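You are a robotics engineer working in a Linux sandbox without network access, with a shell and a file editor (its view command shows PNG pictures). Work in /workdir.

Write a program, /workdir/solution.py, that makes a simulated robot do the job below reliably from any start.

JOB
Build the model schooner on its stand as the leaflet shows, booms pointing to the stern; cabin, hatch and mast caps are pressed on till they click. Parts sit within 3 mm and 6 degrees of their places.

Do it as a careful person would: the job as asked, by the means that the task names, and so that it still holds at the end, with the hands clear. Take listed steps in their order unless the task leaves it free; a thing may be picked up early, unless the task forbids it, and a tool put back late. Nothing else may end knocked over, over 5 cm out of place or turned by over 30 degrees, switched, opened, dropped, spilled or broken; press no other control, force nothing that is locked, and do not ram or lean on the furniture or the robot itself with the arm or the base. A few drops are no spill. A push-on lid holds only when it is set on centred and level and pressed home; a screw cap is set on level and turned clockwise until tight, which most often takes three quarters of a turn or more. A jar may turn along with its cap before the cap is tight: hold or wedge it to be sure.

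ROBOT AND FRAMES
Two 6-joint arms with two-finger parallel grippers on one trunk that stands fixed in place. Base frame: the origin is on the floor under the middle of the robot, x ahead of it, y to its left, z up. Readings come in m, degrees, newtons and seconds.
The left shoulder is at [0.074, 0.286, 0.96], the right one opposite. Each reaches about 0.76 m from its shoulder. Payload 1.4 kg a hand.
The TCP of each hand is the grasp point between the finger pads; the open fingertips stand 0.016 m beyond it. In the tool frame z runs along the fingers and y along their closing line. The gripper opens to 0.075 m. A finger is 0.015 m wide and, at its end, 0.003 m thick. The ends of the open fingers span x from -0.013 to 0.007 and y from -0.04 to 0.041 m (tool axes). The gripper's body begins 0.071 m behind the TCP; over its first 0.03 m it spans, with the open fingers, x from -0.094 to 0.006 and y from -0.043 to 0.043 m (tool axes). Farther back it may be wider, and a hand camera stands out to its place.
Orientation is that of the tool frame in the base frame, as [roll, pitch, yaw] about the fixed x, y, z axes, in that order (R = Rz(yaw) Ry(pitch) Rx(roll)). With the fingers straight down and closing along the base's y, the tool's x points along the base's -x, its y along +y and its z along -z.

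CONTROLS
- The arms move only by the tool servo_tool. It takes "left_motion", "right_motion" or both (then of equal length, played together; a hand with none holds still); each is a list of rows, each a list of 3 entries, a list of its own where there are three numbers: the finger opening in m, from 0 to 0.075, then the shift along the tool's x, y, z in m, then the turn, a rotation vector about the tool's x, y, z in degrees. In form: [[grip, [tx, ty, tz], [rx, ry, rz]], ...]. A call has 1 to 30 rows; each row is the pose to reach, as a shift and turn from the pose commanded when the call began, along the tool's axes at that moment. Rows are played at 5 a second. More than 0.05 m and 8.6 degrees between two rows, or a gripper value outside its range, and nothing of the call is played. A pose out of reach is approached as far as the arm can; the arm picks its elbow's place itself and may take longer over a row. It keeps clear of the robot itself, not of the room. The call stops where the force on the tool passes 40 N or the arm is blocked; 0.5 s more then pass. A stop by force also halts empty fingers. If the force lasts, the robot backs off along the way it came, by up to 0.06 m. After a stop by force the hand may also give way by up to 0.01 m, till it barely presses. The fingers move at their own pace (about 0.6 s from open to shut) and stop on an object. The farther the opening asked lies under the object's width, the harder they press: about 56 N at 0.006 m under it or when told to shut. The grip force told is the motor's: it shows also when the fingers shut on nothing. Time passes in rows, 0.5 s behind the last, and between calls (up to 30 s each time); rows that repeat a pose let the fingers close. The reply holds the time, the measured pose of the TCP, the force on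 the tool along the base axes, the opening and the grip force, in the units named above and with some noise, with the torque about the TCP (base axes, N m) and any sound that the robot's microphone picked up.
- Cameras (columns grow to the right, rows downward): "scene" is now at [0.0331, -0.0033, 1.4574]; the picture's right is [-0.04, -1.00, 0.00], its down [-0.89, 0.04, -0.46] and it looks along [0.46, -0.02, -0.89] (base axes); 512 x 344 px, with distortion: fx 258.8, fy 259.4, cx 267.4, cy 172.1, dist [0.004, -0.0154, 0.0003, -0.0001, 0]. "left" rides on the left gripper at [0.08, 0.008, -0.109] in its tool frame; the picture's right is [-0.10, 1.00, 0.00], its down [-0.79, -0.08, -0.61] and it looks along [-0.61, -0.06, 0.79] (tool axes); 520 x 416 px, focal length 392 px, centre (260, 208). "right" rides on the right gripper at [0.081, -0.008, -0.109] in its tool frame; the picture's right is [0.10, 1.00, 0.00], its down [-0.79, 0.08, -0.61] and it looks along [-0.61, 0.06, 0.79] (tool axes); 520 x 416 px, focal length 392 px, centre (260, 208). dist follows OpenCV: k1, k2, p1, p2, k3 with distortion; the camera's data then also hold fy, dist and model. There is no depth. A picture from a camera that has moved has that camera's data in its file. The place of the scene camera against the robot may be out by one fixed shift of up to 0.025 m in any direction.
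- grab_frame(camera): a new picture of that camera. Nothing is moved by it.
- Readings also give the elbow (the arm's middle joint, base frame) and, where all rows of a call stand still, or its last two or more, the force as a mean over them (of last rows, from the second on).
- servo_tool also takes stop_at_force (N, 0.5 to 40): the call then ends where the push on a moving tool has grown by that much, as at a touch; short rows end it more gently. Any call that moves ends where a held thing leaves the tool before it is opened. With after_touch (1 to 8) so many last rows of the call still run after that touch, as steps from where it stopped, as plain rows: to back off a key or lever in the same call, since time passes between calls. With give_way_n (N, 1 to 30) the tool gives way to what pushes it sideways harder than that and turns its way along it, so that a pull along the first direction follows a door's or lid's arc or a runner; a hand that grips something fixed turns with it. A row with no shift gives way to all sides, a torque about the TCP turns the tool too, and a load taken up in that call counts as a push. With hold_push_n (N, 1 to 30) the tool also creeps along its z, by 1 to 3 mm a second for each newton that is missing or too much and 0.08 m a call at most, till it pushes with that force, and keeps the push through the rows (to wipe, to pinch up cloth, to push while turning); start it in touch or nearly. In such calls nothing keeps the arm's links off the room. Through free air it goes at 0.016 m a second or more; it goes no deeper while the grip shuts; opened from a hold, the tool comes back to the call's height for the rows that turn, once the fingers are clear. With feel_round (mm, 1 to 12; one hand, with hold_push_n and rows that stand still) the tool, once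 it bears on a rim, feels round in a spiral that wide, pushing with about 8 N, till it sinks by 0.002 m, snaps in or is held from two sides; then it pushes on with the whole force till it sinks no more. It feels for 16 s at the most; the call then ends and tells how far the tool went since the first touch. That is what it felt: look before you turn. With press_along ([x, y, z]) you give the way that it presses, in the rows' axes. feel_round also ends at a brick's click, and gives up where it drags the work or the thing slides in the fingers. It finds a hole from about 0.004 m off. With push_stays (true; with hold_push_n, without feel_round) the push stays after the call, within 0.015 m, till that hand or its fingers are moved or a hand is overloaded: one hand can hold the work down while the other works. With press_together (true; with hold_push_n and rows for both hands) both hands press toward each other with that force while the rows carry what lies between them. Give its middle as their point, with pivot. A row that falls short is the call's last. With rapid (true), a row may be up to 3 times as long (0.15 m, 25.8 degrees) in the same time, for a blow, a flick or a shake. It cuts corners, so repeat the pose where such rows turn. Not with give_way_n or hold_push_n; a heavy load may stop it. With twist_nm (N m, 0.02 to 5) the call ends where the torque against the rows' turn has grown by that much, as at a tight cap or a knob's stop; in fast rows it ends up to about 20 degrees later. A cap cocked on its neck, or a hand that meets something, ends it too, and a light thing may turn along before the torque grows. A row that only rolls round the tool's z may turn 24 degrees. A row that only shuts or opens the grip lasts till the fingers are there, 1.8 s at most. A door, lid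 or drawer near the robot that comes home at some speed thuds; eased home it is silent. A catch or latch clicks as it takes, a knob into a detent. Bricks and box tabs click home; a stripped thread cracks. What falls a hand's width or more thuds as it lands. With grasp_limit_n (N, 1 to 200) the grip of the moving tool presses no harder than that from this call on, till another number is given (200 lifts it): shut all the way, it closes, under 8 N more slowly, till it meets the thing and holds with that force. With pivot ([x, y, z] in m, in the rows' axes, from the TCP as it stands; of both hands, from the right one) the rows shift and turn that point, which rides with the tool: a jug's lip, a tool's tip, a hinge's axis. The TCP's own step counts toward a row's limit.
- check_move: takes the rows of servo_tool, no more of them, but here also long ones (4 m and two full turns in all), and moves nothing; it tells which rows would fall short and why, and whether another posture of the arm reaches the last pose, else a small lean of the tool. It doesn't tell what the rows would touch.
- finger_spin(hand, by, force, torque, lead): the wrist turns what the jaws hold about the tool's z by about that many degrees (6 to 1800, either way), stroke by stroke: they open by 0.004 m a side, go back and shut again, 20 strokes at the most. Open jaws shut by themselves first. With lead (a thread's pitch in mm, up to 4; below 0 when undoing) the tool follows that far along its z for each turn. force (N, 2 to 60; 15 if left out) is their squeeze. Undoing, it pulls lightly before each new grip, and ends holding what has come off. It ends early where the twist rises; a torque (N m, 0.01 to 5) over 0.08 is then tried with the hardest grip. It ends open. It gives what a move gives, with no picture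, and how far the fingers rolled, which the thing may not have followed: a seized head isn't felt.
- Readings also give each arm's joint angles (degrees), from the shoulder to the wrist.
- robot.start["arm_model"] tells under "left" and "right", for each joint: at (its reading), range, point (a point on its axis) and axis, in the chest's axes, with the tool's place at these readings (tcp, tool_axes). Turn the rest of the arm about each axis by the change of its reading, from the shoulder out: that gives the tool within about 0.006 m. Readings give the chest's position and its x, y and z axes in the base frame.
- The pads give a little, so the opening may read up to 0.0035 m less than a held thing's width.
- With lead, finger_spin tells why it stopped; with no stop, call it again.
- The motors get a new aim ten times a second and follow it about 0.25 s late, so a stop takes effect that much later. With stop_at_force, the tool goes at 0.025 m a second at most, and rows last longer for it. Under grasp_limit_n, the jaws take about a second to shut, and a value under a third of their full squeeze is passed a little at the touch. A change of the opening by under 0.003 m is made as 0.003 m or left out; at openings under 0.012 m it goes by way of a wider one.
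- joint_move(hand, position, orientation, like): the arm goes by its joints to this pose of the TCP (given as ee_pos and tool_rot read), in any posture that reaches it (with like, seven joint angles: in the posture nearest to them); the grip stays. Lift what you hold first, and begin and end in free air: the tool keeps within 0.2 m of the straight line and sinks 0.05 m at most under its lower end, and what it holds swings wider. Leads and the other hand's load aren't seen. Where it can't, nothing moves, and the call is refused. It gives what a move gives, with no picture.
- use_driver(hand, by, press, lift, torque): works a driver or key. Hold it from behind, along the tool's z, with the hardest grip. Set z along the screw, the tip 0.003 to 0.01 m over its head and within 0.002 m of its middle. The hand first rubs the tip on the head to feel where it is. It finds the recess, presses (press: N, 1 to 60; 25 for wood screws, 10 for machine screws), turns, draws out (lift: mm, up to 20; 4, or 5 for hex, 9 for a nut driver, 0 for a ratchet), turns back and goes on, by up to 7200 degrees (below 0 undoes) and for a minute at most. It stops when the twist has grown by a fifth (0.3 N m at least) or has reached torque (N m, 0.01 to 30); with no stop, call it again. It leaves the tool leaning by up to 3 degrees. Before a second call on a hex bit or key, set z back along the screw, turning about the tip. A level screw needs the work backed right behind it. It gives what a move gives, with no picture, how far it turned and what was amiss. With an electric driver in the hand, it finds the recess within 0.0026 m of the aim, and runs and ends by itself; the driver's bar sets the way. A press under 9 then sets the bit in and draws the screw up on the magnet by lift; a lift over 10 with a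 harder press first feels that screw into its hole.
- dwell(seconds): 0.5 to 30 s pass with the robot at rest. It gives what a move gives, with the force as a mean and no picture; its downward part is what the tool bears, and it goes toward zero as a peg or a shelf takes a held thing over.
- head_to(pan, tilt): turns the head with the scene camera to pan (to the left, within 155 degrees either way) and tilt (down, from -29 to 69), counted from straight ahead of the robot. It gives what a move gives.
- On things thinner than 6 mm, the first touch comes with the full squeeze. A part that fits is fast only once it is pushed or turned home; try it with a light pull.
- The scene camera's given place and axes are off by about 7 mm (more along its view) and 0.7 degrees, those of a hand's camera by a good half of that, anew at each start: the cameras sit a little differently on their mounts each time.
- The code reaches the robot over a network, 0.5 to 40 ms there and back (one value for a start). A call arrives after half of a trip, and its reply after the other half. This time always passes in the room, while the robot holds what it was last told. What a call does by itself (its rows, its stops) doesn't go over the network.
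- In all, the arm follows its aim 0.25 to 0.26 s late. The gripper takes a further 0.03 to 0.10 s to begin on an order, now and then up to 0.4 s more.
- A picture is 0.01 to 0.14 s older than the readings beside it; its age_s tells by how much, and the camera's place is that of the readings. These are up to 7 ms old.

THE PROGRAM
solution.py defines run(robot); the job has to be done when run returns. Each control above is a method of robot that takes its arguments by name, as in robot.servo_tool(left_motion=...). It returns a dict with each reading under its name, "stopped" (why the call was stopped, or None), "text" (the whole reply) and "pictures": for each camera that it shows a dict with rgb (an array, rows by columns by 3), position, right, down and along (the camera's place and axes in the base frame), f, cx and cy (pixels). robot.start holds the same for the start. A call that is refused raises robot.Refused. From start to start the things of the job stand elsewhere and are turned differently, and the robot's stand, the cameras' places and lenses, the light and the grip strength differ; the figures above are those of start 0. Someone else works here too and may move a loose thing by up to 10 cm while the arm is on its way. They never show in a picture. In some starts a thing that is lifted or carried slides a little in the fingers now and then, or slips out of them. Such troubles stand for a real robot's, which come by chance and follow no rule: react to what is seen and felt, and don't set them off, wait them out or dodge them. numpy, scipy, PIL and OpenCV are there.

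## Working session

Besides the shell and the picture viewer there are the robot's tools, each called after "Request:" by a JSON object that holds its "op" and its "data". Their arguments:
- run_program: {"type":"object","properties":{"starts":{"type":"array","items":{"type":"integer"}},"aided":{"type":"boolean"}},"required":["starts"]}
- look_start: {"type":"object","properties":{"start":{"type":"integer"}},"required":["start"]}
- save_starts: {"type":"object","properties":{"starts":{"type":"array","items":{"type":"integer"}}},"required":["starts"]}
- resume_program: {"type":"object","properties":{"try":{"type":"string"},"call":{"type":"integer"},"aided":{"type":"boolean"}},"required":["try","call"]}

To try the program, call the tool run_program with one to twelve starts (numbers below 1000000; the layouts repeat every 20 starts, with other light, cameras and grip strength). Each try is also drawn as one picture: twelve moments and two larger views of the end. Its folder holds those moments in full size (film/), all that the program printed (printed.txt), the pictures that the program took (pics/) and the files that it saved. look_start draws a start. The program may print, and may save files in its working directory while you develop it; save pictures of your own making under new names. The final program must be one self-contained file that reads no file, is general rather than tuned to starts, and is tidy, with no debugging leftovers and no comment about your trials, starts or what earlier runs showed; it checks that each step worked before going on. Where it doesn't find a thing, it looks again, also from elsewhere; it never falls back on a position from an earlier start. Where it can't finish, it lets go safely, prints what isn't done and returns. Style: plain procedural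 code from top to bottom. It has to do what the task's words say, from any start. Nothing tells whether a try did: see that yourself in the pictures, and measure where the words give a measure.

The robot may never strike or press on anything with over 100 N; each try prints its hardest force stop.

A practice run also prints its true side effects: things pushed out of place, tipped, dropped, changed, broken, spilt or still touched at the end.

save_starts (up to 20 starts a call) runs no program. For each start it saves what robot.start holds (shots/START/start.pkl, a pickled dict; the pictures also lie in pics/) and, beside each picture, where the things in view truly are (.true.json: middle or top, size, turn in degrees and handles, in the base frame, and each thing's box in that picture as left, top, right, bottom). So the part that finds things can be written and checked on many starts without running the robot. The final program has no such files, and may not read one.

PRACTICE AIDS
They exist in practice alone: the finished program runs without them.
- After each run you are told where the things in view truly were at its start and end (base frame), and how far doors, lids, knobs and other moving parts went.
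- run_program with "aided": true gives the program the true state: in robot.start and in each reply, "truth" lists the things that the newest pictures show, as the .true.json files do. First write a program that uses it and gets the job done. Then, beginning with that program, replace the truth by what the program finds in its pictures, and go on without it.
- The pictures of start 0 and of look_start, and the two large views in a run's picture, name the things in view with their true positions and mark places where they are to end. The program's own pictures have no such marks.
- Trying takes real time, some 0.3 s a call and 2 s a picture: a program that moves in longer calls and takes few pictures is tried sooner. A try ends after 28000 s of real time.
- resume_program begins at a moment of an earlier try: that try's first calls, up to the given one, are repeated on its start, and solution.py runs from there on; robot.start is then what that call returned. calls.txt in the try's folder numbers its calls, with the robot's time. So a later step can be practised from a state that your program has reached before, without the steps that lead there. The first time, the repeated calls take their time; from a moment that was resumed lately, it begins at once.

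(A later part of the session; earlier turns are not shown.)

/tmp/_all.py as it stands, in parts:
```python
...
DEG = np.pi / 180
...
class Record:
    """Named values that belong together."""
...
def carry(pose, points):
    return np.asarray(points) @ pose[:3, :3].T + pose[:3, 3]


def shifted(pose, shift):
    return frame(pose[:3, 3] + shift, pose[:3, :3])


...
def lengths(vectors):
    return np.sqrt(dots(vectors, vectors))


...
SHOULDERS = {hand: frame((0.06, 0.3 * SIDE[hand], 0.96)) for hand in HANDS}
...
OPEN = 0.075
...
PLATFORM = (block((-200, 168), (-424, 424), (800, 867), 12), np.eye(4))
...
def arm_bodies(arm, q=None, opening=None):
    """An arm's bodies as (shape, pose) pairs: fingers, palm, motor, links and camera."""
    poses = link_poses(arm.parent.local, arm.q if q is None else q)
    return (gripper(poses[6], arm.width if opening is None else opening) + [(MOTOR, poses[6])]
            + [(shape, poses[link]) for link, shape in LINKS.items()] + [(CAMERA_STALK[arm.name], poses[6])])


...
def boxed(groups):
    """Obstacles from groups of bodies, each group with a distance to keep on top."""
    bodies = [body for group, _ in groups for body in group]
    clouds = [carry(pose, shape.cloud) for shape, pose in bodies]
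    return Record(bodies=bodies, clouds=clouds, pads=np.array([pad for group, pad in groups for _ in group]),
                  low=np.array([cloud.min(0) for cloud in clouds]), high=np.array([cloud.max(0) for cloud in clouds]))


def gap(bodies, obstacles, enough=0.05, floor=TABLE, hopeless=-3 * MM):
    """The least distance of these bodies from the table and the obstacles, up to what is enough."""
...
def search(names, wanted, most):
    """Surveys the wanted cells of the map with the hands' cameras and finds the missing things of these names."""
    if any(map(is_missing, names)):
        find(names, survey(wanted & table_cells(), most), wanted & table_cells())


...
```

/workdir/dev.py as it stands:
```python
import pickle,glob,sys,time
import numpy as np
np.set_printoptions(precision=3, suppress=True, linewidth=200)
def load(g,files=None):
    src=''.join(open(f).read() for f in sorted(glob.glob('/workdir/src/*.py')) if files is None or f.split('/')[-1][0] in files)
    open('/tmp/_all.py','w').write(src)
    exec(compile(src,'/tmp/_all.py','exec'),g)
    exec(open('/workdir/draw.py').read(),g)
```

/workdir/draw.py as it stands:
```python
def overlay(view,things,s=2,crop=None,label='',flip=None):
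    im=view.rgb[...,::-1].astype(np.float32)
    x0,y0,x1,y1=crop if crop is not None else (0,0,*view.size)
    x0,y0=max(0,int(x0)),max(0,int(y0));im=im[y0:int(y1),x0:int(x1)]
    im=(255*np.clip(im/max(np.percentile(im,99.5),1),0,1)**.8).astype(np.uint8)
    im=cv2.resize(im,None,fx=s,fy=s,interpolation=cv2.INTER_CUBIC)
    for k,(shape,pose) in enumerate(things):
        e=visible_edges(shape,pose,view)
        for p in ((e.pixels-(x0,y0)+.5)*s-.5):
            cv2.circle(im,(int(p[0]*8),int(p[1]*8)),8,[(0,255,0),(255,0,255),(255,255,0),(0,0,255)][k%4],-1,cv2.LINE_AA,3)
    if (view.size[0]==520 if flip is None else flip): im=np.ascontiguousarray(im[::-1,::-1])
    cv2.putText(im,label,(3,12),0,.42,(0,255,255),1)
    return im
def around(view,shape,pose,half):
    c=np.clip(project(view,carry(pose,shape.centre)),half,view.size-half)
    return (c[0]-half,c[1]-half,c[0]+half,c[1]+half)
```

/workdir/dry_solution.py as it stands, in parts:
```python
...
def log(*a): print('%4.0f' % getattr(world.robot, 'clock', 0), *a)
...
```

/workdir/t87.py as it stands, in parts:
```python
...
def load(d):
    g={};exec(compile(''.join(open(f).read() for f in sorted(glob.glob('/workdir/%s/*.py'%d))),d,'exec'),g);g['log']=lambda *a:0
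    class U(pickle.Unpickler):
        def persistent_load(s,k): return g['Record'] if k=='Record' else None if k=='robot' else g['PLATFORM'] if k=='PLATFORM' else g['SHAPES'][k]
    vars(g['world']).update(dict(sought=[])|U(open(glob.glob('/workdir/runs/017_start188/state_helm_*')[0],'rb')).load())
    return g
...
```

```bash
cd /workdir && grep -B2 "passed its limit" runs/*/printed.txt | cut -c1-190; python - <<'E'
import pickle,glob
import numpy as np
for d in ['017_start181','017_start198','018_start207','018_start219','020_start247','020_start254','020_start259']:
    L=pickle.load(open('runs/%s/log.pkl'%d,'rb'))
    for i,e in enumerate(L):
        r=e['reply']; t=r.get('text','')
        if 'out of reach' in t:
            l=[x for x in t.split('\n') if 'out of reach' in x][0]; h=l.split()[0]
            print(d,r['clock'],h,r[h+'_ee_pos'],r[h+'_tool_rot'],l[55:260])
E
```

```text
runs/004_start0/printed.txt-[0.4319, -0.3606, 0.832] [179.6, -9.2, -177.4] [-7.6, 48.2, 0.0, 72.7, 68.3, 91.2, -10.0] None
runs/004_start0/printed.txt-[0.4514, -0.3752, 0.8551] [-179.5, -17.8, -175.8] [-7.8, 64.5, 0.0, 40.0, 92.9, 94.1, -11.5] None
runs/004_start0/printed.txt:[0.445, -0.3775, 0.8519] [-179.2, -18.2, -173.9] [-7.8, 61.9, 0.0, 45.9, 89.7, 95.1, -13.3] stopped in row 2 (right hand): the force on the tool passed its limit 
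--
runs/020_start251/printed.txt-1006   #169 hover helm 0.44/0.70/66 s2 n2
runs/020_start251/printed.txt-1010   grip miss [ 0.1 -0.1  0.1]
runs/020_start251/printed.txt:Trouble: the left arm was stopped: stopped in row 1 (left hand): the force on the tool passed its limit at 55 N (the readings are from after the stop); the comm
017_start181 186.4 left [0.1102, 0.0614, 0.9439] [172.1, 20.4, -177.0] n: row 8 (row 8: the arm would meet the robot's body; short by 0.008 m and 4.0 degrees)
017_start198 1027.6 right [0.2284, 0.0203, 1.143] [156.7, 60.3, -156.9] an: row 11 (row 11: the arm would meet the other arm; short by 0.033 m and 6.0 degrees)
018_start207 483.5 left [0.2255, -0.1706, 0.8033] [-177.4, 10.4, 100.1] n: row 15 (row 15: the arm would meet the robot's body; short by 0.014 m and 2.0 degrees)
018_start207 1450.5 left [0.109, -0.0446, 1.1899] [-121.7, 20.5, -165.9] n: row 22 (row 22: the arm would meet the robot's body; short by 0.014 m and 3.0 degrees)
018_start219 622.4 right [0.1323, 0.0442, 0.987] [143.4, 23.7, 166.2] an: row 4 (row 4: the arm would meet the robot's body; short by 0.014 m and 3.0 degrees)
018_start219 623.1 right [0.132, 0.0439, 0.9891] [142.9, 23.6, 166.1] an: row 1 (row 1: the arm would meet the robot's body; short by 0.03 m and 6.0 degrees)
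018_start219 623.9 right [0.1321, 0.0439, 0.989] [143.0, 23.6, 166.1] an: row 1 (row 1: the arm would meet the robot's body; short by 0.004 m and 1.0 degrees)
020_start247 904.2 left [0.2003, -0.248, 0.8066] [-141.6, 23.7, 113.3] n: row 30 (row 30: the arm would meet the robot's body; short by 0.011 m and 0.0 degrees)
020_start254 1654.3 left [0.0853, -0.0035, 1.137] [-135.9, 19.3, -161.0] n: row 25 (row 25: the arm would meet the robot's body; short by 0.007 m and 2.0 degrees)
020_start254 1659.4 left [0.0996, 0.0039, 1.0832] [-140.9, 27.7, -160.9] n: row 2 (row 2: the arm would meet the robot's body; short by 0.022 m and 2.0 degrees)
020_start254 1660.3 left [0.079, 0.0263, 1.0496] [-147.2, 32.0, -165.4] n: row 2 (row 2: the arm would meet the robot's body; short by 0.005 m and 1.0 degrees)
020_start254 1664.7 left [0.0849, -0.0037, 1.1382] [-139.2, 27.5, -163.6] n: row 3 (row 3: the arm would meet the robot's body; short by 0.009 m and 1.0 degrees)
020_start259 648.5 right [0.1391, -0.0003, 1.0592] [137.4, 20.1, 142.5] an: row 16 (row 16: the arm would meet the robot's body; short by 0.004 m and 1.0 degrees)
```

```bash
cd /workdir && sed -n 1,330p src/h_plan.py
```

```text
# ---------------------------------------------------------------- planning grips and the stations on a part's way

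def plank_grips(name):
    """Planks are gripped across their top edges, best near the middle."""
    (_, (stern, length, beam), thickness, _, _) = PLANKS[name]
    return [(Y, beam * width, (stern + along * length, 0, thickness - 0.5), (span * length, 0, 0), cost)
            for along, span, width, cost in ((0.46, 0.13, 1, 0), (0.22, 0.06, 0.97, 1.5), (0.68, 0.05, 0.96, 1.5), (0.08, 0.06, 0.85, 3))]


def sleeve_grips():
    """A gaff is gripped by its sleeve; where it lies flat, the fingertips only just get round that."""
    grips = [(turn(Z * angle * DEG) @ Y, 13.7, (0, 0, 42), (0, 0, 34), abs(angle) / 40) for angle in (0, -25, 25, -45, 45)]
    for side, flip in itertools.product((1, -1), repeat=2):
        axes = turn(Z * side * 71 * DEG)
        grips.append((axes @ Y * flip, 13.7, axes @ (3.5, 0, 42), (0, 0, 30), 6, sorted((20 * flip, 110 * flip))))
    return grips


# closing axis, width, middle and half sizes of the gripped patch, cost;
# for some also the range of the fingers' slant, and whether only the pads' slanting heels touch
GRIPS = {name: plank_grips(name) for name in PLANKS} | {
    "stand": [(turn(Z * angle * DEG) @ Y, 5.5, (0, 0, 65), (0, 0, 38), abs(angle) / 100) for angle in range(-75, 91, 15)],
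    "cabin": [(Y, 33.5, (0, 0, 10), (10, 0, 7.8), 0), (X, 37.8, (0, 0, 10), (0, 10, 7.8), 0.1), (Z, 17.8, (0, 0, 8.9), (15, 14, 0), 0.3)],
    "hatch": [(Y, 31.3, (0, 0, 7), (9, 0, 5.8), 0), (X, 27.5, (0, 0, 7), (0, 9, 5.8), 0), (Z, 12.8, (0, 0, 6.4), (12, 13, 0), 0.3)],
    "bowsprit": [(Y, 10.1, (0, 0, 5), (12, 0, 5), 0), (Y, 9.5, (34, 0, 5), (18, 0, 5), 1), (Z, 9.9, (31, 0, 5), (24, 3, 0), 0.5),
                 (X, 68, (22, 0, 5), (0, 3, 5), 1.5)]
    + [(X * flip, 68, (22, 1.6 * side, 6), (0, 1, 3), 2, sorted((-45 * side * flip, -64 * side * flip))) for side in (1, -1) for flip in (1, -1)],
    "cask": [(Y, 13.7, (0, 0, 8.5), (0, 0, 5), 0), (Z, 25.7, (0, 0, 3.85), (1.2, 1.2, 0), 4)],
    "helm": [(Y, 10.8, (0, 0, 8), (5.4, 0, 8), 0), (X, 14, (-1.6, 0, 9), (0, 5, 7), 0.6),
             (Y, 20.8, (-7.6, 0, 12.4), (1, 0, 0), 3), (Z, 25, (0, 0, 3.5), (1.6, 1.6, 0), 3)],
    "mast": [(Y, 7.5, (0, 0, 85), (0, 0, 40), 0)],
    "jib": [(Y, 10.8, (0, 0, 13), (5.4, 0, 12), 0), (X, 10.8, (0, 0, 12), (0, 5.4, 11), 0.2), (Y, 2.2, (-8, 0, 52), (20, 0, 18), 0.5)]
    + [(X * side, 10.8, (0, 4.2 * side, 18), (0, 1.2, 6), 1, (-56, -45), True) for side in (1, -1)],
    "small gaff": sleeve_grips(), "large gaff": sleeve_grips(),
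    "cap": [(Y, 14.6, (0, 0, 6), (0, 0, 5.5), 0)],
}
GRIP_SETS = {}
FINGER_CORNERS = np.unique(FINGERS[1].corners, axis=0)
ROOMY, SLACK, HOVER, TRANSFER = 0.005, 0.008, 0.015, 3.0


def spins_of(name):
    """The turns about its own axis that leave a part looking the same."""
    count = 24 if name in ROUND else 2 if name in ("cabin", "hatch") else 1
    return np.array([frame(axes=turn(Z * 2 * np.pi * k / count)) for k in range(count)])


def off_the_ground(name, tools, width, margins):
    """The shifts that keep these grips' fingertips over the ground when the part lies with that side up."""
    ups = np.array([rest[2] for rest in rests_of(name)])
    ups = ups[(tools[:, :3, 2] @ ups.T).argmin(1)]
    tips = box((-5, 7), (-width / 2 - 7, width / 2 + 7), (16,)) * MM @ tools[:, :3, :3].transpose(0, 2, 1) + tools[:, None, :3, 3]
    lacking = (SHAPES[name].corners @ ups.T).min(0) + margins - dots(tips, ups[:, None]).min(1)
    return ups * np.maximum(0, lacking)[:, None]


def grip_family(name, count, axis, width, middle, halves, slants=(), by_heel=False):
    """Tool poses that pinch this patch and keep clear of the rest of the part, with a cost for doing either barely, and where they touch."""
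    shape, random = SHAPES[name], np.random.default_rng(2)
    patch = box(*(np.linspace(m - h, m + h, min(int(1.4 * h), 30) + 1) for m, h in zip(middle, halves))) * MM
    along = Rotation.from_rotvec(np.outer(random.uniform(*slants or (0, 360), count) * DEG, axis)).apply(X if axis[2] else -Z)
    across = np.outer(random.choice((1,) if slants else (-1, 1), count), axis)
    poses = np.tile(np.eye(4), (count, 1, 1))
    poses[:, :3, :3] = np.stack([np.cross(across, along), across, along], -1)
    depths = 0.5 + 13 * random.random(count) ** 1.5
    on_pad = np.column_stack([random.uniform(*(-4 - depths, -4) if by_heel else (-5, 6), count), 0 * depths, 16 - depths]) * MM
    poses[:, :3, 3] = random.choice(patch, count) - (poses[:, :3, :3] @ on_pad[..., None])[..., 0]
    poses[::2, :3, 3] += off_the_ground(name, poses, width, random.uniform(2, 3.5, count) * MM)[::2]
    x, _, z = np.moveaxis((patch - poses[:, None, :3, 3]) @ poses[:, :3, :3], -1, 0) / MM
    touch = np.clip([(16 - z) / 4, (z + 11) / 4, (7 - x) / 2, (x + 5 + 0.3 * (16 - z)) / 2], 0, 1).prod(0) + 1e-9
    points = (np.vstack([shape.cloud[::2], shape.corners[::3]]) - poses[:, None, :3, 3]) @ poses[:, :3, :3]
    free = np.array([clearance(PALM, each).min() > 4 * MM for each in points])
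    points[..., 1] = abs(points[..., 1]) - (width + 3) * MM / 2
    rooms = np.array([clearance(FINGERS[1], each[each[:, 1] > -MM] * (1, 0, 1) + Y * 2 * MM).min(initial=0.004) for each in points])
    shares = touch.sum(1) / np.percentile(touch.sum(1), 80)
    keep, costs = free & (rooms > 1.5 * MM) & (shares > 0.15), 3 * np.maximum(0, 1 - shares) ** 2 + 5 * (1 - rooms / 0.004) ** 2
    return poses[keep], costs[keep], (touch @ patch / touch.sum(1, keepdims=True))[keep]


def grips_of(name):
    """Many poses of the tool on a part, each with its width, the lines that the pads align, and a cost."""
    if name not in GRIP_SETS:
        shape, rows = SHAPES[name], []
        for axis, width, middle, halves, cost, *slants in GRIPS[name]:
            count = int((2000 if name in ROUND else 4000 if slants else 7000) / len(GRIPS[name]) ** 0.5)
            for pose, more, contact in zip(*grip_family(name, count, axis, width, middle, halves, *slants)):
                off_centre = norm(np.cross(contact - shape.centre * (name in PLANKS, 0, 1), axis))
                rows.append((pose, width * MM, np.array(halves) > 0, cost + more + off_centre / 0.08))
        GRIP_SETS[name] = Record(**dict(zip(("poses", "widths", "lines", "costs"), map(np.array, zip(*rows)))))
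    return GRIP_SETS[name]


def station(local, parent=None, depth=0.0, cost=0.0, final=False, rest=None):
    """A place for a part: on a flat top, or that deep in or on something. From some it comes to rest at another station."""
    return Record(local=local, parent=parent, depth=depth, cost=cost, final=final, rest=rest)


def strain(arm, tools):
    """A cost for coming near the joints' limits or near the end of the arm's reach."""
    q = joints_for(arm.parent.local, tools)
    spare, stretch = leeway(arm, q), np.maximum(0, 1 - (q[..., 2] - LOWEST[2]) / (45 * DEG))
    costs = np.maximum(0, 1 - spare / (20 * DEG)) ** 2 + np.maximum(0, 1 - spare / (7 * DEG)) ** 2
    return np.where(spare.min(-1) > DEG, costs.sum(-1) + 1.5 * stretch ** 2, np.inf)


def yielding(arm, tools):
    """How far the wrist's joints, all together, give way to each newton that the fingertips press down with."""
    q = joints_for(arm.parent.local, tools)
    tips, pitch = tools[..., :3, 3] + tools[..., :3, 2] * 0.012, q[..., 1:4].sum(-1)
    root = (tools @ inverse(FLANGE))[..., :3, 3]
    ahead = np.stack([np.cos(q[..., 0]), np.sin(q[..., 0]), 0 * pitch], -1)
    out, aside = dots(tips - root, ahead), np.cross(ahead, tips - root)[..., 2]
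    return np.hypot(out + WRIST * np.cos(pitch), aside) / STIFFNESS[3]


def rough_costs(arm, tools, widths, depth, obstacles, least):
    """The cost of each tool pose from the arm's reach and from how near the hand's corners come to things."""
    costs = strain(arm, tools)
    index = np.flatnonzero(np.isfinite(costs))
    costs[index] = np.maximum(costs[index], strain(arm, frame(Z * (depth + HOVER if depth else 0.004)) @ tools[index]))
    finger = FINGER_CORNERS + Y * (widths[index, None, None] + SLACK) / 2
    body = np.tile(np.vstack([PALM.corners, CAMERA_STALK[arm.name].corners]), (len(index), 1, 1))
    points = np.hstack([finger, finger * (1, -1, 1), body]) @ tools[index, :3, :3].transpose(0, 2, 1) + tools[index, None, :3, 3]
    room, (x, y, z) = points[..., 2] - TABLE, np.moveaxis(points, 2, 0).copy()
    for (shape, pose), low, high in zip(obstacles.bodies, obstacles.low - ROOMY, obstacles.high + ROOMY):
        if len(index) and (np.maximum(low - tools[0, :3, 3], tools[0, :3, 3] - high) < 0.2).all():
            near = (x > low[0]) & (x < high[0]) & (y > low[1]) & (y < high[1]) & (z > low[2]) & (z < high[2])
            if near.any():
                near &= room.min(1, keepdims=True) > least
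                room[near] = np.minimum(room[near], clearance(shape, carry(inverse(pose), points[near])))
    tips, rest = room[:, :2 * len(FINGER_CORNERS)].min(1), room[:, 2 * len(FINGER_CORNERS):].min(1)
    costs[index] += np.where((tips > 1.6 * least) & (rest > 3 * least), 0.3 * (1 + tools[index, 2, 2]) + 2.5 * np.maximum(0, 1 - tips / 0.005) ** 2
                             + np.maximum(0, 1 - rest / 0.02) ** 2, np.inf)
    return costs


def room_at(arm, tool, opening, obstacles, enough=ROOMY):
    q = reach(arm, tool)
    return -1 if q is None else gap(arm_bodies(arm, q, opening), obstacles, enough, floor=0)


def examine(arm, shape, pose, tool, width, depth, obstacles, least=MM, slack=SLACK):
    """Whether a grip is free at a station: the least room that it has, and the way out for the empty hand."""
    itself, opening = boxed([([(shape, pose)], 0)]), min(OPEN, width + slack)
    room = room_at(arm, tool, opening, obstacles) if room_at(arm, tool, opening, itself) > least - MM else -1
    for height in (*np.arange(depth + HOVER, 0, -0.03), 0) if depth else ():
        room = room if room < least else min(room, room_at(arm, shifted(tool, Z * height), width, obstacles))
    for way in (-tool[:3, 2], unit(Z - tool[:3, 2]), Z) if room >= least else ():
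        rooms = [room]
        for length in np.arange(0.012, 0.13, 0.012):
            out = shifted(tool, way * length)
            own = room_at(arm, out, opening, itself, 0.012)
            rooms.append(room_at(arm, out, opening, obstacles) if own > least else -1)
            if rooms[-1] < least:
                break
            if length > 0.03 and own >= 0.012:
                return Record(room=min(rooms), out=way * length)
    return None


def cheapest_route(costs, stations, legs):
    """The cheapest chain of up to that many transfers from the first station to a final one."""
    values, tables = np.array([0 if each.final else np.inf for each in stations]), []
    rests = [stations.index(each if each.final else each.rest or each) for each in stations]
    for _ in range(legs):
        arrivals = costs + (values[rests] + [each.cost for each in stations]).astype(costs.dtype)[:, None]
        arrivals[0] = np.inf
        totals = costs + (arrivals.min(0) + TRANSFER)
        tables.append((totals, arrivals))
        values = np.where([each.final for each in stations], 0, totals.min(1))
    route, here = [], 0
    for totals, arrivals in tables[::-1]:
        if np.isfinite(values[0]) and not stations[here].final:
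            route.append((here, totals[here].argmin(), arrivals[:, totals[here].argmin()].argmin()))
            here = rests[route[-1][2]]
    return values[0], route


def plan_route(thing, stations, legs, worst=np.inf, overlap=0.0):
    """The first transfer of the best route over these stations, or None. Grips are checked only as they are chosen."""
    grips, spins, arms = grips_of(thing.name), spins_of(thing.name), list(world.arms.values())
    held = thing.parent in arms
    if held:
        own = dict(poses=inverse(thing.local), widths=thing.width, lines=grips.lines[0], costs=0)
        grips = Record(**{key: np.concatenate([[value], getattr(grips, key)[:None if legs > 1 else 0]]) for key, value in own.items()})
    count, checked = len(grips.poses), {}
    needed = np.where(held & (np.arange(count) == 0), -overlap, MM)
    obstacles = [obstacles_for(arm, [thing], PARKED) for arm in arms]
    poses = np.array([pose_of(each) @ spins for each in stations])
    costs = np.array([[np.hstack([rough_costs(arm, pose @ grips.poses, grips.widths, each.depth, around, MM * (not held)) + grips.costs / 2
                                  for arm, around in zip(arms, obstacles)]) for pose in spun] for spun, each in zip(poses, stations)])
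    for cost, spun, each in zip(costs, poses, stations):
        if each.depth and thing.name in CLICKING:
            cost += [np.hstack([100 * yielding(arm, pose @ grips.poses) for arm in arms]) for pose in spun]
    if held:
        costs[0] = np.inf
        costs[0, 0, arms.index(thing.parent) * count] = 0
        checked[0, 0, arms.index(thing.parent) * count] = None
    least = np.float32(costs.min(1))
    for _ in range(1500):
        value, route = cheapest_route(least, stations, legs)
        if not value < worst:
            return None
        keys = [(n, costs[n, :, column].argmin(), column) for start, column, end in route for n in (start, end)]
        if all(key in checked for key in keys):
            hand, index = divmod(keys[0][2], count)
            to = Record(**vars(stations[route[0][2]]))
            to.local = to.local @ spins[keys[1][1]]
            return Record(arm=arms[hand], grip=grips.poses[index], width=grips.widths[index], lines=grips.lines[index], value=value,
                          spin=spins[keys[0][1]], to=to, out=checked[keys[1]].out,
                          way=[each for _, _, end in route for each in (stations[end], stations[end].rest) if each])
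        for n, spin, column in set(keys) - set(checked):
            hand, index = divmod(column, count)
            pose, grip = poses[n, spin], grips.poses[index]
            found = checked[n, spin, column] = examine(arms[hand], thing.shape, pose, pose @ grip, grips.widths[index],
                                                       stations[n].depth, obstacles[hand], needed[index])
            costs[n, spin, column] += 0.6 * (1 - found.room / ROOMY) ** 2 if found else np.inf
            if not found:
                alike = abs((grips.poses - grip)[:, :3] * (1, 1, 1, 25)).max((1, 2)) < 0.17
                costs[n, spin, hand * count + np.flatnonzero(alike)] += 0.15
            least[n] = costs[n].min(0)
    return None


HULL = make_shape([(np.vstack([box((-134, 100), (-42, 42), (0, 100)), box((168,), (-3, 3), (0, 100))]), "black")], step=6)


def is_loose(thing):
    return thing.name not in ("tray", "leaflet", "stand") and thing not in world.fitted.values()


def apart(one, two, enough):
    """The distance between two (shape, pose) pairs, up to what is enough."""
    return gap([one], boxed([([two], 0)]), enough, floor=0)


def yard_of(name):
    return SHAPES["stand"] if name in ("keel", "red plank") else HULL


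def in_the_yard(name, pose, site, share=1.0):
    """Whether a thing lying there is in the way of the ship, or too near it to be picked up."""
    margin = share * (0.014 if name in PLANKS else 0.04)
    return apart((SHAPES[name], pose), (yard_of(name), site), margin) < margin


def room_map(bodies):
    """For each cell of the map, how far it is outside of the ground that these bodies cover, or less than nothing."""
    covered = np.zeros(MAP.size[::-1], np.uint8)
    for shape, pose in bodies:
        paint(covered, MAP, carry(pose, shape.corners), 1)
    return (cv2.distanceTransform(1 - covered, cv2.DIST_L2, 5) - cv2.distanceTransform(covered, cv2.DIST_L2, 5)) * MAP.pitch


def free_ground(thing):
    """For each cell of the map, the room that a thing has there, and the height of the ground."""
    tray, big = named("tray")[0], thing.name in BIG
    others = [other for other in world.things if other not in (thing, tray)]
    pits = [(SHAPES["cap"], pose_of(tray) @ frame((x * MM, y * MM, 0))) for x, y, *_ in TRAY_HOLES + TRAY_PINS]
    off_tray, on_table = room_map(placed([tray])), -(MAP.places[..., :2] @ world.table[:, :2].T + world.table[:, 2]).max(2)
    rooms = [room_map(placed(others)), room_map(world.fixtures.values()) - 0.02, np.where(on_table > 0, 1, 0),
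             np.where(off_tray > 0, off_tray, np.where(off_tray < -0.008, room_map(pits) + 0.016 * (not big), 0))]
    if thing.name != "stand":
        rooms.append(room_map([(yard_of(thing.name), world.site)]) - 0.015 * (not big))
    return np.min(rooms, 0), np.where(off_tray > 0, TABLE, TRAY_TOP)


def free_stations(thing, count, rests=()):
    """Places on the table and on the tray, clear of other things, where the part can be put down."""
    (rooms, ground), reserved, found = free_ground(thing), boxed([(world.reserved + [PLATFORM], 0)]), []
    rests = rests or [rest for rest in rests_of(thing.name) if thing.name != "cask" or rest[2, 2] < 0.9]
    for rest in rests:
        x, y, yaw = world.random.uniform((0.2, -0.6, 0), (0.58, 0.6, 2 * np.pi), (30000 if thing.name in BIG else 1500, 3)).T
        poses = np.tile(np.eye(4), (len(x), 1, 1))
        poses[:, :3, :3], poses[:, 0, 3], poses[:, 1, 3] = Rotation.from_rotvec(np.outer(yaw, Z)).as_matrix(), x, y
        lying = resting(thing.name, rest, np.zeros(3))
        outline = carry(lying, thing.shape.cloud)
        outline = outline[np.unique((outline[:, :2] / (0.2 * thing.shape.radius)).round(), axis=0, return_index=True)[1].tolist()
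                          + ConvexHull(outline[:, :2]).vertices.tolist()]
        u, v = np.moveaxis(project(MAP, outline @ poses[:, :3, :3].transpose(0, 2, 1) + poses[:, None, :3, 3] + Z * TABLE)
                           .astype(int).clip(0, MAP.size - 1), -1, 0)
        room = rooms[v, u].min(1)
        free = np.flatnonzero(room > (0.008 if thing.name == "stand" else 0.016 if thing.name in PLANKS else 0.025))
        places = (station(shifted(poses[k] @ lying, Z * ground[v[k, 0], u[k, 0]]), cost=2 * max(0, 1 - room[k] / 0.05)) for k in free)
        found += itertools.islice((place for place in places if gap([(thing.shape, place.local)], reserved, floor=0) > 0.015),
                                  math.ceil(count / len(rests)))
    return found + pile_stations(thing)


def leaning_stations(thing, places):
    """At these places, a part can also be set down leaning a little to a side on which it is too broad to topple."""
    found = []
    for place in places if thing.name in ("cabin", "hatch", "helm", "bowsprit") else ():
        corners = carry(place.local, thing.shape.corners)
        ground = carry(place.local, thing.shape.centre) * (1, 1, 0) + Z * corners[:, 2].min()
        level = [axis for axis in place.local[:3, :3].T if abs(axis[2]) < 0.1]
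        hinges = [axis for axis in level if np.ptp(corners @ np.cross(axis, Z)) > 0.7 * np.ptp(corners[:, 2])]
        for side in (1, -1) if hinges and len(level) == 2 else ():
            axes = turn(hinges[world.random.integers(len(hinges))] * side * 20 * DEG) @ place.local[:3, :3]
            found.append(station(resting(thing.name, axes, ground), cost=place.cost + 1.5, rest=place))
    return found


def raised_stations(thing, places):
    """A square peg is loose in its hole, so it can be let go a little before it is home."""
    return [station(shifted(place.local, Z * 0.003), place.parent, place.depth - 0.003, place.cost + 2, place.final, place)
            for place in places if place.depth and not place.rest and thing.name in ("helm", "bowsprit")]


def pile_stations(thing):
    """A plank can also wait on one that is needed later."""
    later = [*PLANKS][[*PLANKS].index(thing.name) + 1:] if thing.name in PLANKS else []
    places = [station(pose_of(other) @ resting(thing.name, turn(Z * yaw), other.shape.centre * (1, 1, 2)), cost=3)
              for other in world.things if other.name in later and pose_of(other)[2, 2] > 0.999 for yaw in (0, np.pi)]
    return [place for place in places if has_room(thing, place) and not in_the_yard(thing.name, place.local, world.site)]


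def turns_of(name):
    """The turns, in degrees, with which a part can sit in or on a socket."""
    return (0, 90, 180, 270) if name in ("helm", "bowsprit", "jib") else (0, -50, 50, -130, 130, 180) if "gaff" in name else (0,)


def tray_stations(name):
    """The holes or pins of the tray that take this part, with each way that it can be turned there."""
    places = TRAY_PINS if "gaff" in name else [hole[:2] for hole in TRAY_HOLES if hole[2] == BORES.get(name)]
    depth = 27 * MM if "gaff" in name else -SHAPES[name].corners[:, 2].min()
    return [station(frame((x * MM, y * MM, 0), turn(Z * (angle - 90) * DEG)), tray, depth, 1.5)
            for tray in named("tray") for angle in turns_of(name) for x, y in places]
```

```bash
cd /workdir && export OMP_NUM_THREADS=1 OPENBLAS_NUM_THREADS=1; cat > t100.py <<'E'
import glob,re,collections
D=collections.defaultdict(list)
for f in sorted(glob.glob('runs/01[89]_*/printed.txt')+glob.glob('runs/020_*/printed.txt')):
    cur=None;n=None
    for l in open(f):
        m=re.match(r' *\d+ ([a-z ]+) (left|right) legs.*width ([\d.]+)',l)
        if m: cur=m[1]+(' '+m[3] if m[1] in('helm','bowsprit','jib') else '');n=None
        m=re.search(r'peck (\d+)',l)
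        if m: n=int(m[1])
        if ' down 0' in l and n is not None: D[cur].append(n);n=None
        if "doesn't go in" in l: D[cur].append(12)
for k,v in sorted(D.items()): print(k,len(v),sorted(collections.Counter(v).items()))
E
python t100.py; grep -h "inspect cap.* cap [0-9./]*/[0-9] " runs/01[89]_*/printed.txt runs/020_*/printed.txt | awk '$0 ~ /\/0\.[5-9][0-9]\//' | head; cat > t101.py <<'E'
import dev;dev.load(globals());from dev import *
for h,q in [('left',[-81.9,0.9,22,68.6,19,-85.1]),('left',[-70,61.9,-38,55.7,-3.7,14.9]),('left',[-83.4,-21.5,7.4,44.9,17.3,-71.1]),('right',[81.5,-13.3,33.7,37,-22.4,80.1]),('left',[-65.2,71.2,-48.2,44,-38.1,7.1]),('left',[-93.4,-20.8,7.7,67,31.2,-94.1]),('left',[-94.4,-20.5,17.7,63.6,37.9,-92.9]),('left',[-101.7,-20.2,22.3,68.7,42,-98.6]),('right',[87.2,-21,23.8,60.9,-36.4,107])]:
    arm=Record(parent=Record(local=shifted(SHOULDERS[h],(-0.005,0,0.003))),name=h,q=np.array(q)*DEG,width=OPEN)
    B=arm_bodies(arm);P=np.vstack([carry(p,s.cloud) for s,p in B]);k=lengths(P[:,:2]).argmin()
    print(h,(P[k]*1000).round(),round(gap(B,boxed([([PLATFORM],0)]),0.1,floor=0)*1000))
E
python t101.py
```

```text
blue plank 31 [(0, 27), (1, 3), (4, 1)]
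bowsprit 10.1 21 [(0, 17), (1, 4)]
bowsprit 68.0 10 [(0, 7), (1, 2), (12, 1)]
bowsprit 9.5 14 [(0, 9), (1, 2), (2, 1), (12, 2)]
cabin 31 [(0, 26), (1, 5)]
cap 58 [(0, 57), (1, 1)]
cask 80 [(0, 65), (1, 7), (2, 4), (3, 2), (4, 2)]
deck 31 [(0, 28), (1, 1), (2, 1), (6, 1)]
hatch 31 [(0, 26), (1, 3), (2, 2)]
helm 10.8 32 [(0, 21), (1, 9), (2, 1), (4, 1)]
helm 14.0 18 [(0, 5), (1, 10), (2, 1), (6, 1), (7, 1)]
helm 20.8 8 [(0, 6), (1, 1), (3, 1)]
jib 10.8 25 [(0, 15), (1, 6), (2, 2), (4, 1), (7, 1)]
jib 2.2 10 [(0, 6), (1, 1), (2, 2), (8, 1)]
keel 39 [(0, 23), (1, 7), (2, 1), (12, 8)]
large gaff 30 [(0, 26), (1, 4)]
mast 61 [(0, 57), (1, 3), (5, 1)]
red plank 31 [(0, 25), (1, 3), (2, 2), (4, 1)]
small gaff 32 [(0, 30), (1, 2)]
white plank 31 [(0, 31)]
yellow plank 31 [(0, 28), (1, 2), (2, 1)]
 225   inspect cap [ 392.  -262.8  763.9] #34 #35 cap 0.40/0.56/7 cap 0.29/0.47/3
 262   inspect cap [533.6 332.  759.3] #36 #37 cap 0.30/0.62/5 cap 0.24/0.56/5
left [  -0.   22. 1051.] 55
left [ 102.   39. 1052.] -3
left [  -6.   13. 1209.] 73
right [  -7.    4. 1016.] 72
left [ 119.   54. 1078.] -8
left [   8.   19. 1287.] 67
left [   2.    7. 1229.] 68
left [  -4.   14. 1188.] 68
right [  -2.    7. 1087.] 70
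```

```bash
cd /workdir && sed -n 330,492p src/h_plan.py; grep -n "SEATS" -A14 src/b_parts.py | head -40
```

```text
def seat_stations(seat):
    """The seat, and for a part that can sit there turned wrongly, those ways as stations on its way."""
    name, base, place, depth, _ = SEATS[seat]
    base = world.fitted.get(base) or named("stand")[0]
    return [station(frame(np.array(place) * MM, turn(Z * angle * DEG)), base, depth * MM, 1.5 * (angle != 0), angle == 0)
            for angle in turns_of(name)]


def has_room(thing, place):
    others = [other for other in world.things if other not in (thing, place.parent)]
    bodies = [(thing.shape, shifted(pose_of(place), Z * height)) for height in (0.005, place.depth + HOVER)]
    return gap(bodies, boxed([(placed(others) + world.reserved + [PLATFORM], 0)]), 0.004) >= 0.004


def remoteness(place):
    """How far a place is outside of the range in which an arm works best."""
    return max(0, abs(min(norm((place - arm.parent.local[:3, 3])[:2]) for arm in world.arms.values()) - 0.35) - 0.12)


def spare_stations(thing, count):
    """Final stations where a thing can wait; the more it is tipped over there, the more they cost."""
    places = free_stations(thing, count) + [place for place in tray_stations(thing.name) if has_room(thing, place)]
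    return [station(place.local, place.parent, place.depth, place.cost + 2 * (1 - place.local[2, 2]), True)
            for place in places if norm(pose_of(place)[:3, 3] - pose_of(thing)[:3, 3]) > 0.012]


def route_to(thing, stations):
    """The first transfer toward a final one of these stations: straight there if that is easy, else by way of others."""
    start = [station(pose_of(thing), depth=thing.socket.depth if thing.socket else 0)]
    direct = plan_route(thing, start + [each for each in stations if each.final], 1)
    if direct and direct.value < 2.2 * TRANSFER:
        return direct
    stations = [each for each in stations + tray_stations(thing.name) if each.final or has_room(thing, each)]
    for count, legs in ((24, 3), (56, 4)):
        places = free_stations(thing, count)
        places += leaning_stations(thing, places[::1 if legs > 3 else 3]) + raised_stations(thing, stations)
        roundabout = plan_route(thing, start + stations + places, legs, direct.value - 1 if direct else np.inf)
        if roundabout or direct:
            return roundabout or direct
    return None


def snatches_of(thing, pose):
    """Grips from any side on a small part that lies in this pose; the pads then turn it as they will."""
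    _, width, middle, *_ = GRIPS[thing.name][0]
    cloud, middle = carry(pose, thing.shape.cloud[::2]), carry(pose, np.array(middle) * MM)
    tools = fingertips_on(middle, 62, 35, 80000)[0]
    ground = max(cloud[:, 2].min(), TRAY_TOP if middle[2] > TRAY_TOP else TABLE)
    tools[:, :3, 3] = middle - tools[:, :3, :3] @ (MM, 0, 12 * MM)
    around, raised = boxed([([PLATFORM, *placed(named("tray"))], 0)]), frame(Z * 0.009) @ tools
    tools = tools[np.min([rough_costs(arm, raised, np.zeros(len(tools)), 0, around, 0) for arm in world.arms.values()], 0) < np.inf][:2000]
    points = (cloud - tools[:, None, :3, 3]) @ tools[:, :3, :3]
    spans = np.array([each[:, 1] * (clearance(FINGERS[1], each * (1, 0, 1) + Y * 2 * MM) < 3 * MM) for each in points])
    widths = np.ptp(spans, axis=1)
    tools[:, :3, 3] += tools[:, :3, 1] * (spans.max(1) - widths / 2)[:, None]
    tips = 2.3 * MM + abs(tools[:, 2, 1]) * (widths + SLACK + 0.005) / 2
    tools[:, 2, 3] = ground + tips - (tools[:, 2, :3] @ box((-5, 7), (0,), (16,)).T * MM).min(1)
    shallow = (tips + abs(tools[:, 2, 1]) * width * MM / 2) / ((cloud[:, 2].max() - ground) * (0.55 if thing.name in ROUND else 0.82))
    keep = (shallow < 1) & (widths < OPEN - SLACK)
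    return inverse(pose) @ tools[keep], widths[keep], np.zeros((keep.sum(), 3), bool), (5 + 5 * shallow ** 2 + 100 * widths)[keep]


def easiest_grip(thing, pose, others):
    """The least bothersome grip on a thing in this pose, with those of the others that have to go for it and the room that the arm needs."""
    depth, options = thing.socket.depth if thing.socket else 0, [Record(cost=np.inf, gone=[], bodies=[])]
    sets = [vars(grips_of(thing.name)).values()] * len(spins_of(thing.name))
    sets += [snatches_of(thing, pose)] if thing.shape.radius < 0.04 and not depth else []
    spins = np.repeat([*spins_of(thing.name), np.eye(4)][:len(sets)], [len(poses) for poses, *_ in sets], 0)
    grips, widths, lines, own_costs = map(np.concatenate, zip(*sets))
    tools = pose @ spins @ grips
    for arm in world.arms.values():
        fixed = obstacles_for(arm, [thing, *others], PARKED)
        costs = rough_costs(arm, tools, widths, depth, fixed, MM) + own_costs / 2
        order = np.argsort(costs + 4 * world.random.random(len(costs)))[:min(300, np.isfinite(costs).sum())]
        examined = ((k, examine(arm, thing.shape, pose, tools[k], widths[k], depth, fixed)) for k in order)
        for k, found in itertools.islice(((k, found) for k, found in examined if found), 40):
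            bodies = bodies_along(arm, tools[k], (0, found.out, Z * (depth + HOVER)), widths[k] + SLACK)
            gone = in_the_path(bodies, others)
            options.append(Record(cost=costs[k] + bother_of(gone), gone=gone, bodies=bodies, arm=arm, spin=spins[k], out=found.out,
                                  grip=grips[k], width=widths[k], lines=lines[k]))
    return min(options, key=lambda option: option.cost)


def bodies_along(arm, tool, steps, opening):
    """The arm's bodies at each of these steps from a pose of the tool."""
    return [body for step in steps for body in arm_bodies(arm, joints_for(arm.parent.local, shifted(tool, step)), opening)]


def in_the_path(bodies, things):
    return [thing for thing in things if gap(bodies, boxed([(placed([thing]), 0)]), 0.006, floor=0) < 0.006]


def bother_of(things):
    return sum(5 if thing.name == "mast" else 3 if thing.socket else 2 for thing in things)


def fingertips_behind(thing, way):
    """Many poses of the tool whose shut fingertips stand just behind a small part, and a cost for each."""
    cloud = carry(pose_of(thing), thing.shape.cloud)
    tools, slants = fingertips_on(np.array([*cloud.mean(0)[:2], cloud[:, 2].min() + 0.006]), 62, 45, 6000)
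    fingers = np.vstack([finger.cloud for finger in FINGERS.values()]) @ tools[:, :3, :3].transpose(0, 2, 1) + tools[:, None, :3, 3]
    ahead = np.where(fingers[..., 2] < cloud[:, 2].max() + 0.006, fingers @ way, -np.inf).max(1) - (cloud @ way).min()
    tools[:, :3, 3] -= np.outer(ahead + 0.004, way)
    return tools, slants + 100 * ahead


def fingertips_atop(thing, way):
    """Many poses of the tool whose shut fingertips rest on a plank, and a cost for each; lengthwise it can be drawn by its end."""
    pose, options = pose_of(thing), []
    tops, along = carry(pose, thing.shape.skin[thing.shape.skin[:, 3:6] @ pose[2, :3] > 0.7, :3]), pose[:3, 0] @ way
    for share in (0, 0.3, 0.5, 0.7) if abs(along) > 0.6 else (0,):
        spot = middle_of(thing) + pose[:3, 0] * np.sign(along) * share * thing.shape.radius
        tools, slants = fingertips_on(tops[(lengths((tops - spot)[:, :2]) - 3 * tops[:, 2]).argmin()], 62, 25)
        options.append((tools, slants + 3 * (share / max(abs(along), 0.6)) ** 2))
    return map(np.concatenate, zip(*options))


def plan_drag(thing, shift, without):
    """An arm and a pose of its shut fingers from which they can slide a thing that far, or None."""
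    tools, costs = (fingertips_atop if thing.name in PLANKS else fingertips_behind)(thing, unit(shift))
    options = []
    for arm in world.arms.values():
        strains = np.maximum(strain(arm, frame(Z * 0.01) @ tools), strain(arm, frame(shift - Z * 0.003) @ tools))
        options += zip(costs + strains + rough_costs(arm, frame(Z * 0.002) @ tools, 0 * costs, 0, obstacles_for(arm, [thing, *without], PARKED), 0) / 10,
                       itertools.repeat(arm), tools)
    return first_clear(options, (0, shift / 2, shift), [thing, *without])


def plan_press(thing):
    """An arm and a pose of its shut fingers from which they can press straight down on the thing, or None."""
    tools, slants = fingertips_on(carry(pose_of(thing), Z * thing.shape.corners[:, 2].max()), 60, 10)
    options = [option for arm in world.arms.values()
               for option in zip(strain(arm, tools) + 30 * yielding(arm, tools) + slants, itertools.repeat(arm), tools)]
    return first_clear(options, [Z * 0.003], [thing])


def fingertips_on(point, tilt, roll, count=3000):
    """Many poses of the tool, slanted by up to these angles, whose shut fingertips rest on the point; and a cost for their slants."""
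    angles = world.random.uniform(-1, 1, (count, 3)) * (roll * DEG, tilt * DEG, np.pi)
    tools = np.tile(np.eye(4), (len(angles), 1, 1))
    tools[:, :3, :3] = Rotation.from_euler("xyz", angles).as_matrix() @ DOWN
    tips = tools[:, :3, :3] @ box((-5, 7), (-2.7, 2.7), (16,)).T * MM
    lowness = np.exp(-tips[:, 2:] / MM)
    tools[:, :3, 3] = point - (tips * lowness).sum(2) / lowness.sum(2)
    return tools, angles ** 2 @ (4, 1, 0)


def first_clear(options, steps, without):
    """The cheapest of these arms and tool poses whose hand has room at each step from there and on its way in."""
    obstacles = {arm: obstacles_for(arm, without, PARKED) for arm in world.arms.values()}
    backs = {arm: np.vstack([PALM.corners, CAMERA_STALK[arm.name].corners]) for arm in obstacles}
    options = [(cost, arm, tool) for cost, arm, tool in options if cost < np.inf and carry(tool, backs[arm])[:, 2].min() > TABLE + 0.008]
    for least, (_, arm, tool) in itertools.product((0.004, MM), sorted(options, key=lambda option: option[0])[:400]):
        if all(room_at(arm, shifted(tool, step), 0, obstacles[arm]) >= least for step in (*steps, Z * 0.01, way_off(tool))):
            return arm, tool
    return None


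def way_off(tool):
    return Z * 0.012 - tool[:3, 2] * 0.025


94:SEATS = {  # part, what it sits on, where on that, how far it slides on or in, and the step of the leaflet
95-    name: (name, "stand", (0, 0, KEEL_LEVEL + 12 * k), PIN_TOP - KEEL_LEVEL - 12 * k, 2 + k) for k, name in enumerate(PLANKS)} | {
96-    "cabin": ("cabin", "deck", (STERN_PIN, 0, 10), 11, 8), "hatch": ("hatch", "deck", (0, 0, 10), 11, 8),
97-    "helm": ("helm", "deck", (-114.5, 0, 10), 9, 9), "bowsprit": ("bowsprit", "deck", (112, 0, 10), 9, 9),
98-    "port cask": ("cask", "deck", (66, 12, 10), 9, 9), "starboard cask": ("cask", "deck", (66, -12, 10), 9, 9),
99-    "main mast": ("mast", "deck", (MAIN_MAST, 0, 10), 21, 10), "foremast": ("mast", "deck", (FORE_MAST, 0, 10), 21, 10),
100-    "large gaff": ("large gaff", "main mast", (0, 0, GAFF_LEVEL), MAST_TOP - GAFF_LEVEL, 11),
101-    "small gaff": ("small gaff", "foremast", (0, 0, GAFF_LEVEL), MAST_TOP - GAFF_LEVEL, 11), "jib": ("jib", "deck", (91, 0, 10), 9, 11),
102-    "main cap": ("cap", "main mast", (0, 0, MAST_TOP - 8), 8, 12), "fore cap": ("cap", "foremast", (0, 0, MAST_TOP - 8), 8, 12)}
103-CLICKING = ("cabin", "hatch", "cap")
104-BORES = {"mast": 3.9, "cask": 2.7, "helm": 2.95, "bowsprit": 2.95, "jib": 2.95}
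105-
106-
107-def rests_of(name):
108-    return [turn(Y * pitch * DEG) @ turn(X * roll * DEG) for roll, pitch in [(0, 0)] * (name not in NEVER_UPRIGHT) + RESTS.get(name, [])]
```

```bash
cd /workdir && cat > t102.py <<'E'
import glob,re,collections,sys
for f in sorted(glob.glob('runs/01[89]_*/printed.txt')+glob.glob('runs/020_*/printed.txt')):
    cur=None;out=[]
    for l in open(f):
        m=re.match(r' *(\d+) ([a-z ]+) (left|right) legs.*width ([\d.]+) tilt (\d+).* ([\d.]+) *\]',l)
        if m: cur=m[2]+' '+m[4];out=[f[5:17],m[1],m[3][0],'t'+m[5],'deck' if float(m[6])>800 else 'tray'];seen=None
        if cur!=sys.argv[1]: continue
        if ' seen ' in l: seen=re.sub(r'\s+',' ',l[l.index('['):].strip())
        m=re.search(r'peck (\d+) ([\d.]+) (.*)',l)
        if m:
            if m[1]=='0' and m[2]=='0': out.append('S'+seen)
            if int(m[1])<3: out.append(m[1]+('+' if m[2]!='0' else '')+re.sub(r'\s+',' ',m[3]))
        if ' down 0' in l and len(out)>5: print(*out,'E'+seen);out=[]
E
python t102.py "helm 14.0"; echo; python t102.py "helm 10.8" | grep " 1\["
```

```text
018_start202 1508 l t29 deck S[0.1 0.3 7.3] 0[ 1.3 2.4 -0.5] 0+[ 1. 2.4 -1.9] 1[-0.7 1. -8.2] E[-0.4 0.1 -8.7]
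018_start204 1363 l t29 deck S[ 0.5 -0.3 7.9] 0[ 1.2 0.5 -0.7] 0+[ 1.6 0. -1.5] 1[0.7 0.6 0.4] 1+[-0.8 -0.6 -8.9] E[-0.5 -0.8 -8.7]
018_start211 1028 l t29 deck S[0.6 0.5 6.2] 0[-0.4 0.1 -8.4] E[-0.2 -0.1 -8.6]
018_start212 1194 l t12 deck S[-0.1 0.5 7.6] 0[ 1.4 0.5 -0.5] 0+[ 1.2 0.5 -1. ] 1[-0.3 0.3 -8. ] E[-0.5 0.4 -8.5]
018_start214 1011 l t29 deck S[0.3 0.5 6.1] 0[ 1.2 1.6 -0.8] 0+[ 1.6 1. -1.2] 1[ 0.2 0.5 -8. ] E[-0.1 0.9 -8.3]
018_start215 1093 l t12 deck S[-0.2 -0.1 5.8] 0[-0.4 0.2 -8.8] E[-0.7 0.1 -8.8]
018_start219 986 l t29 deck S[-0.3 -0.1 5.4] 0[-0.1 1.7 -1.4] 0+[-0.4 1.2 -2.1] 1[ 1.4 3.2 -0. ] 1+[ 1.2 3.1 -0.6] 2[ 0.1 0.1 -8. ] E[-0.6 -0.5 -8.6]
019_start223 1072 l t29 deck S[-0.1 0.1 7. ] 0[-0.4 0.5 -8.6] E[-0.2 0.5 -9. ]
019_start228 1292 l t29 deck S[0.3 0.4 6.6] 0[1.9 1.8 0.1] 0+[ 1.6 1.9 -0.4] 1[-0. 0.9 -8.6] E[ 0. 0.2 -8.7]
019_start229 1583 l t29 deck S[0.1 0.1 6.3] 0[ 1.2 2. -0.4] 0+[ 0.8 1.6 -1. ] 1[ 0. 1.9 -0.4] 1+[ 0.1 -0.5 -8.4] E[-0.3 -0.3 -9. ]
019_start233 1535 l t29 deck S[0. 0.3 6.3] 0[ 0.1 -0.4 -8.6] E[-0.4 -0.3 -8.4]
019_start238 1272 l t29 deck S[ 0.6 -0.2 7.3] 0[ 1.3 1.5 -0.6] 0+[ 0.5 1.5 -1.2] 1[ 0.2 1.8 -1.4] 1+[-0.8 -0.6 -9. ] E[-0.8 -0.5 -9.1]
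020_start241 1303 l t29 deck S[-0.4 -0.1 6.2] 0[1.9 0.9 0.2] 0+[ 1.6 0.8 -0.6] 1[-0.1 1.4 -0.6] 1+[-1.3 -0.3 -8.6] E[-1.4 -0.5 -8.7]
020_start244 1356 l t29 deck S[-0.1 0.6 8.2] 0[ 1.8 -0.2 -0.5] 0+[ 1.8 -0.4 -1.6] 1[ 0.9 -0.1 -0.2] 1+[ 1. -0.7 -1.1] 2[ 0.1 -1.4 -0. ] 2+[ 0.2 -1.5 -1. ] E[-0.1 0.5 -8.6]
020_start254 1149 l t29 deck S[0.1 0.8 8.1] 0[ 0. 1.3 -1.7] 0+[ 0.4 0.8 -2.4] 1[-0.4 3.5 -0.6] 1+[-0.2 3.3 -1.1] 2[ 1.8 2.7 -0.2] 2+[ 1.4 2.7 -1.1] E[-0.3 -1.4 -8.2]
020_start256 1075 l t29 deck S[-0.5 0.4 6.3] 0[ 0.7 2.8 -0.6] 0+[ 1.3 2.5 -1.3] 1[-0. -0.1 -8.4] E[-0.1 0.2 -8.7]
020_start257 1260 l t6 deck S[-0.5 0.8 7.8] 0[-0.5 -1.4 -0.4] 0+[-1. -1.6 -1.1] 1[ 0.1 -0.1 -8. ] E[ 0.3 0.3 -8.5]
020_start259 1068 l t29 deck S[-0.3 -0.7 4.2] 0[-0.2 0.9 -7. ] E[ 0. 1.2 -7.1]

018_start207 1170 l t42 deck S[ 0.3 -0.2 5.2] 0[ 0.9 -0.3 -0.7] 0+[ 0.8 -0.2 -1.5] 1[ 0.1 0.8 -6.3] E[ 0.2 0.5 -6.3]
018_start212 1128 l t20 deck S[0.1 0.3 5. ] 0[-4.4 1.3 -0.3] 0+[-3.2 1.9 -0.9] 1[-3.8 0.2 0.2] 1+[ 1.4 -0.6 -9.2] E[-0.8 -0.2 -8.8]
018_start216 1386 r t41 deck S[ 0. -0.7 9.6] 0[-0.2 2.9 -0.3] 0+[-0.3 2.4 -1.3] 1[-2.1 3.3 0.3] 1+[-1.8 3.2 -0.7] 2[-1.1 1. -0. ] 2+[ 0.7 -1.1 -9. ] E[ 0.3 -1.2 -8.5]
018_start217 1186 l t11 deck S[0.3 0. 4.9] 0[ 1.1 0.6 -1.2] 0+[ 1.1 0.8 -1.6] 1[-0.1 -0.2 -8.7] E[ 0.3 -0.5 -9.4]
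019_start220 1352 l t7 deck S[ 0.4 -0.7 5.9] 0[-0. 0.9 -1.2] 0+[ 0.8 0.6 -1.6] 1[-0.2 0.8 0.1] 1+[ 1. 0.8 -0.6] 2[ 1.1 -0.1 1. ] 2+[ 1.9 -0. 0.2] E[ 0.2 0.9 -6.5]
019_start221 3428 r t42 deck S[ 0.1 -0.8 1.5] 0[-0.5 2.9 -0.4] 0+[-0.1 3.1 -1.5] 1[-1.4 1.3 -0.7] 1+[ 0. -0.3 -9.5] E[-0.1 -0.1 -9.2]
019_start223 1012 r t8 deck S[ 0.5 -0.3 7.5] 0[-1.9 -0. -0.2] 0+[-2.1 -0.5 -1.3] 1[-1. 0.2 -7.9] E[-0.3 -0.3 -8.6]
019_start226 1504 r t49 deck S[0.4 0.2 5.1] 0[-2.2 3.7 -0. ] 0+[-2.2 3.6 -1.5] 1[-1. 1.6 -7.7] E[-0.7 0.8 -8.5]
020_start242 1306 r t41 deck S[ 0.1 -0.3 1.6] 0[-3.3 3.5 -0.4] 0+[-1.6 2.8 -1.3] 1[-1.2 1.6 0. ] 1+[ 0.7 0.5 -8. ] E[-0.7 -0.5 -7.7]
020_start247 1258 l t42 deck S[ 0.4 -0.4 7.1] 0[-0.1 -1.2 -0.7] 0+[-0. -1.2 -1.5] 1[-0.1 0.4 -8.3] E[ 0.3 -0.2 -8.5]
020_start259 977 r t11 deck S[0. 0.6 6.2] 0[-2.2 0.2 -0.5] 0+[-1.5 -0.7 -1.6] 1[-1.5 -0.1 -6.6] E[-1.8 0.4 -7. ]
```

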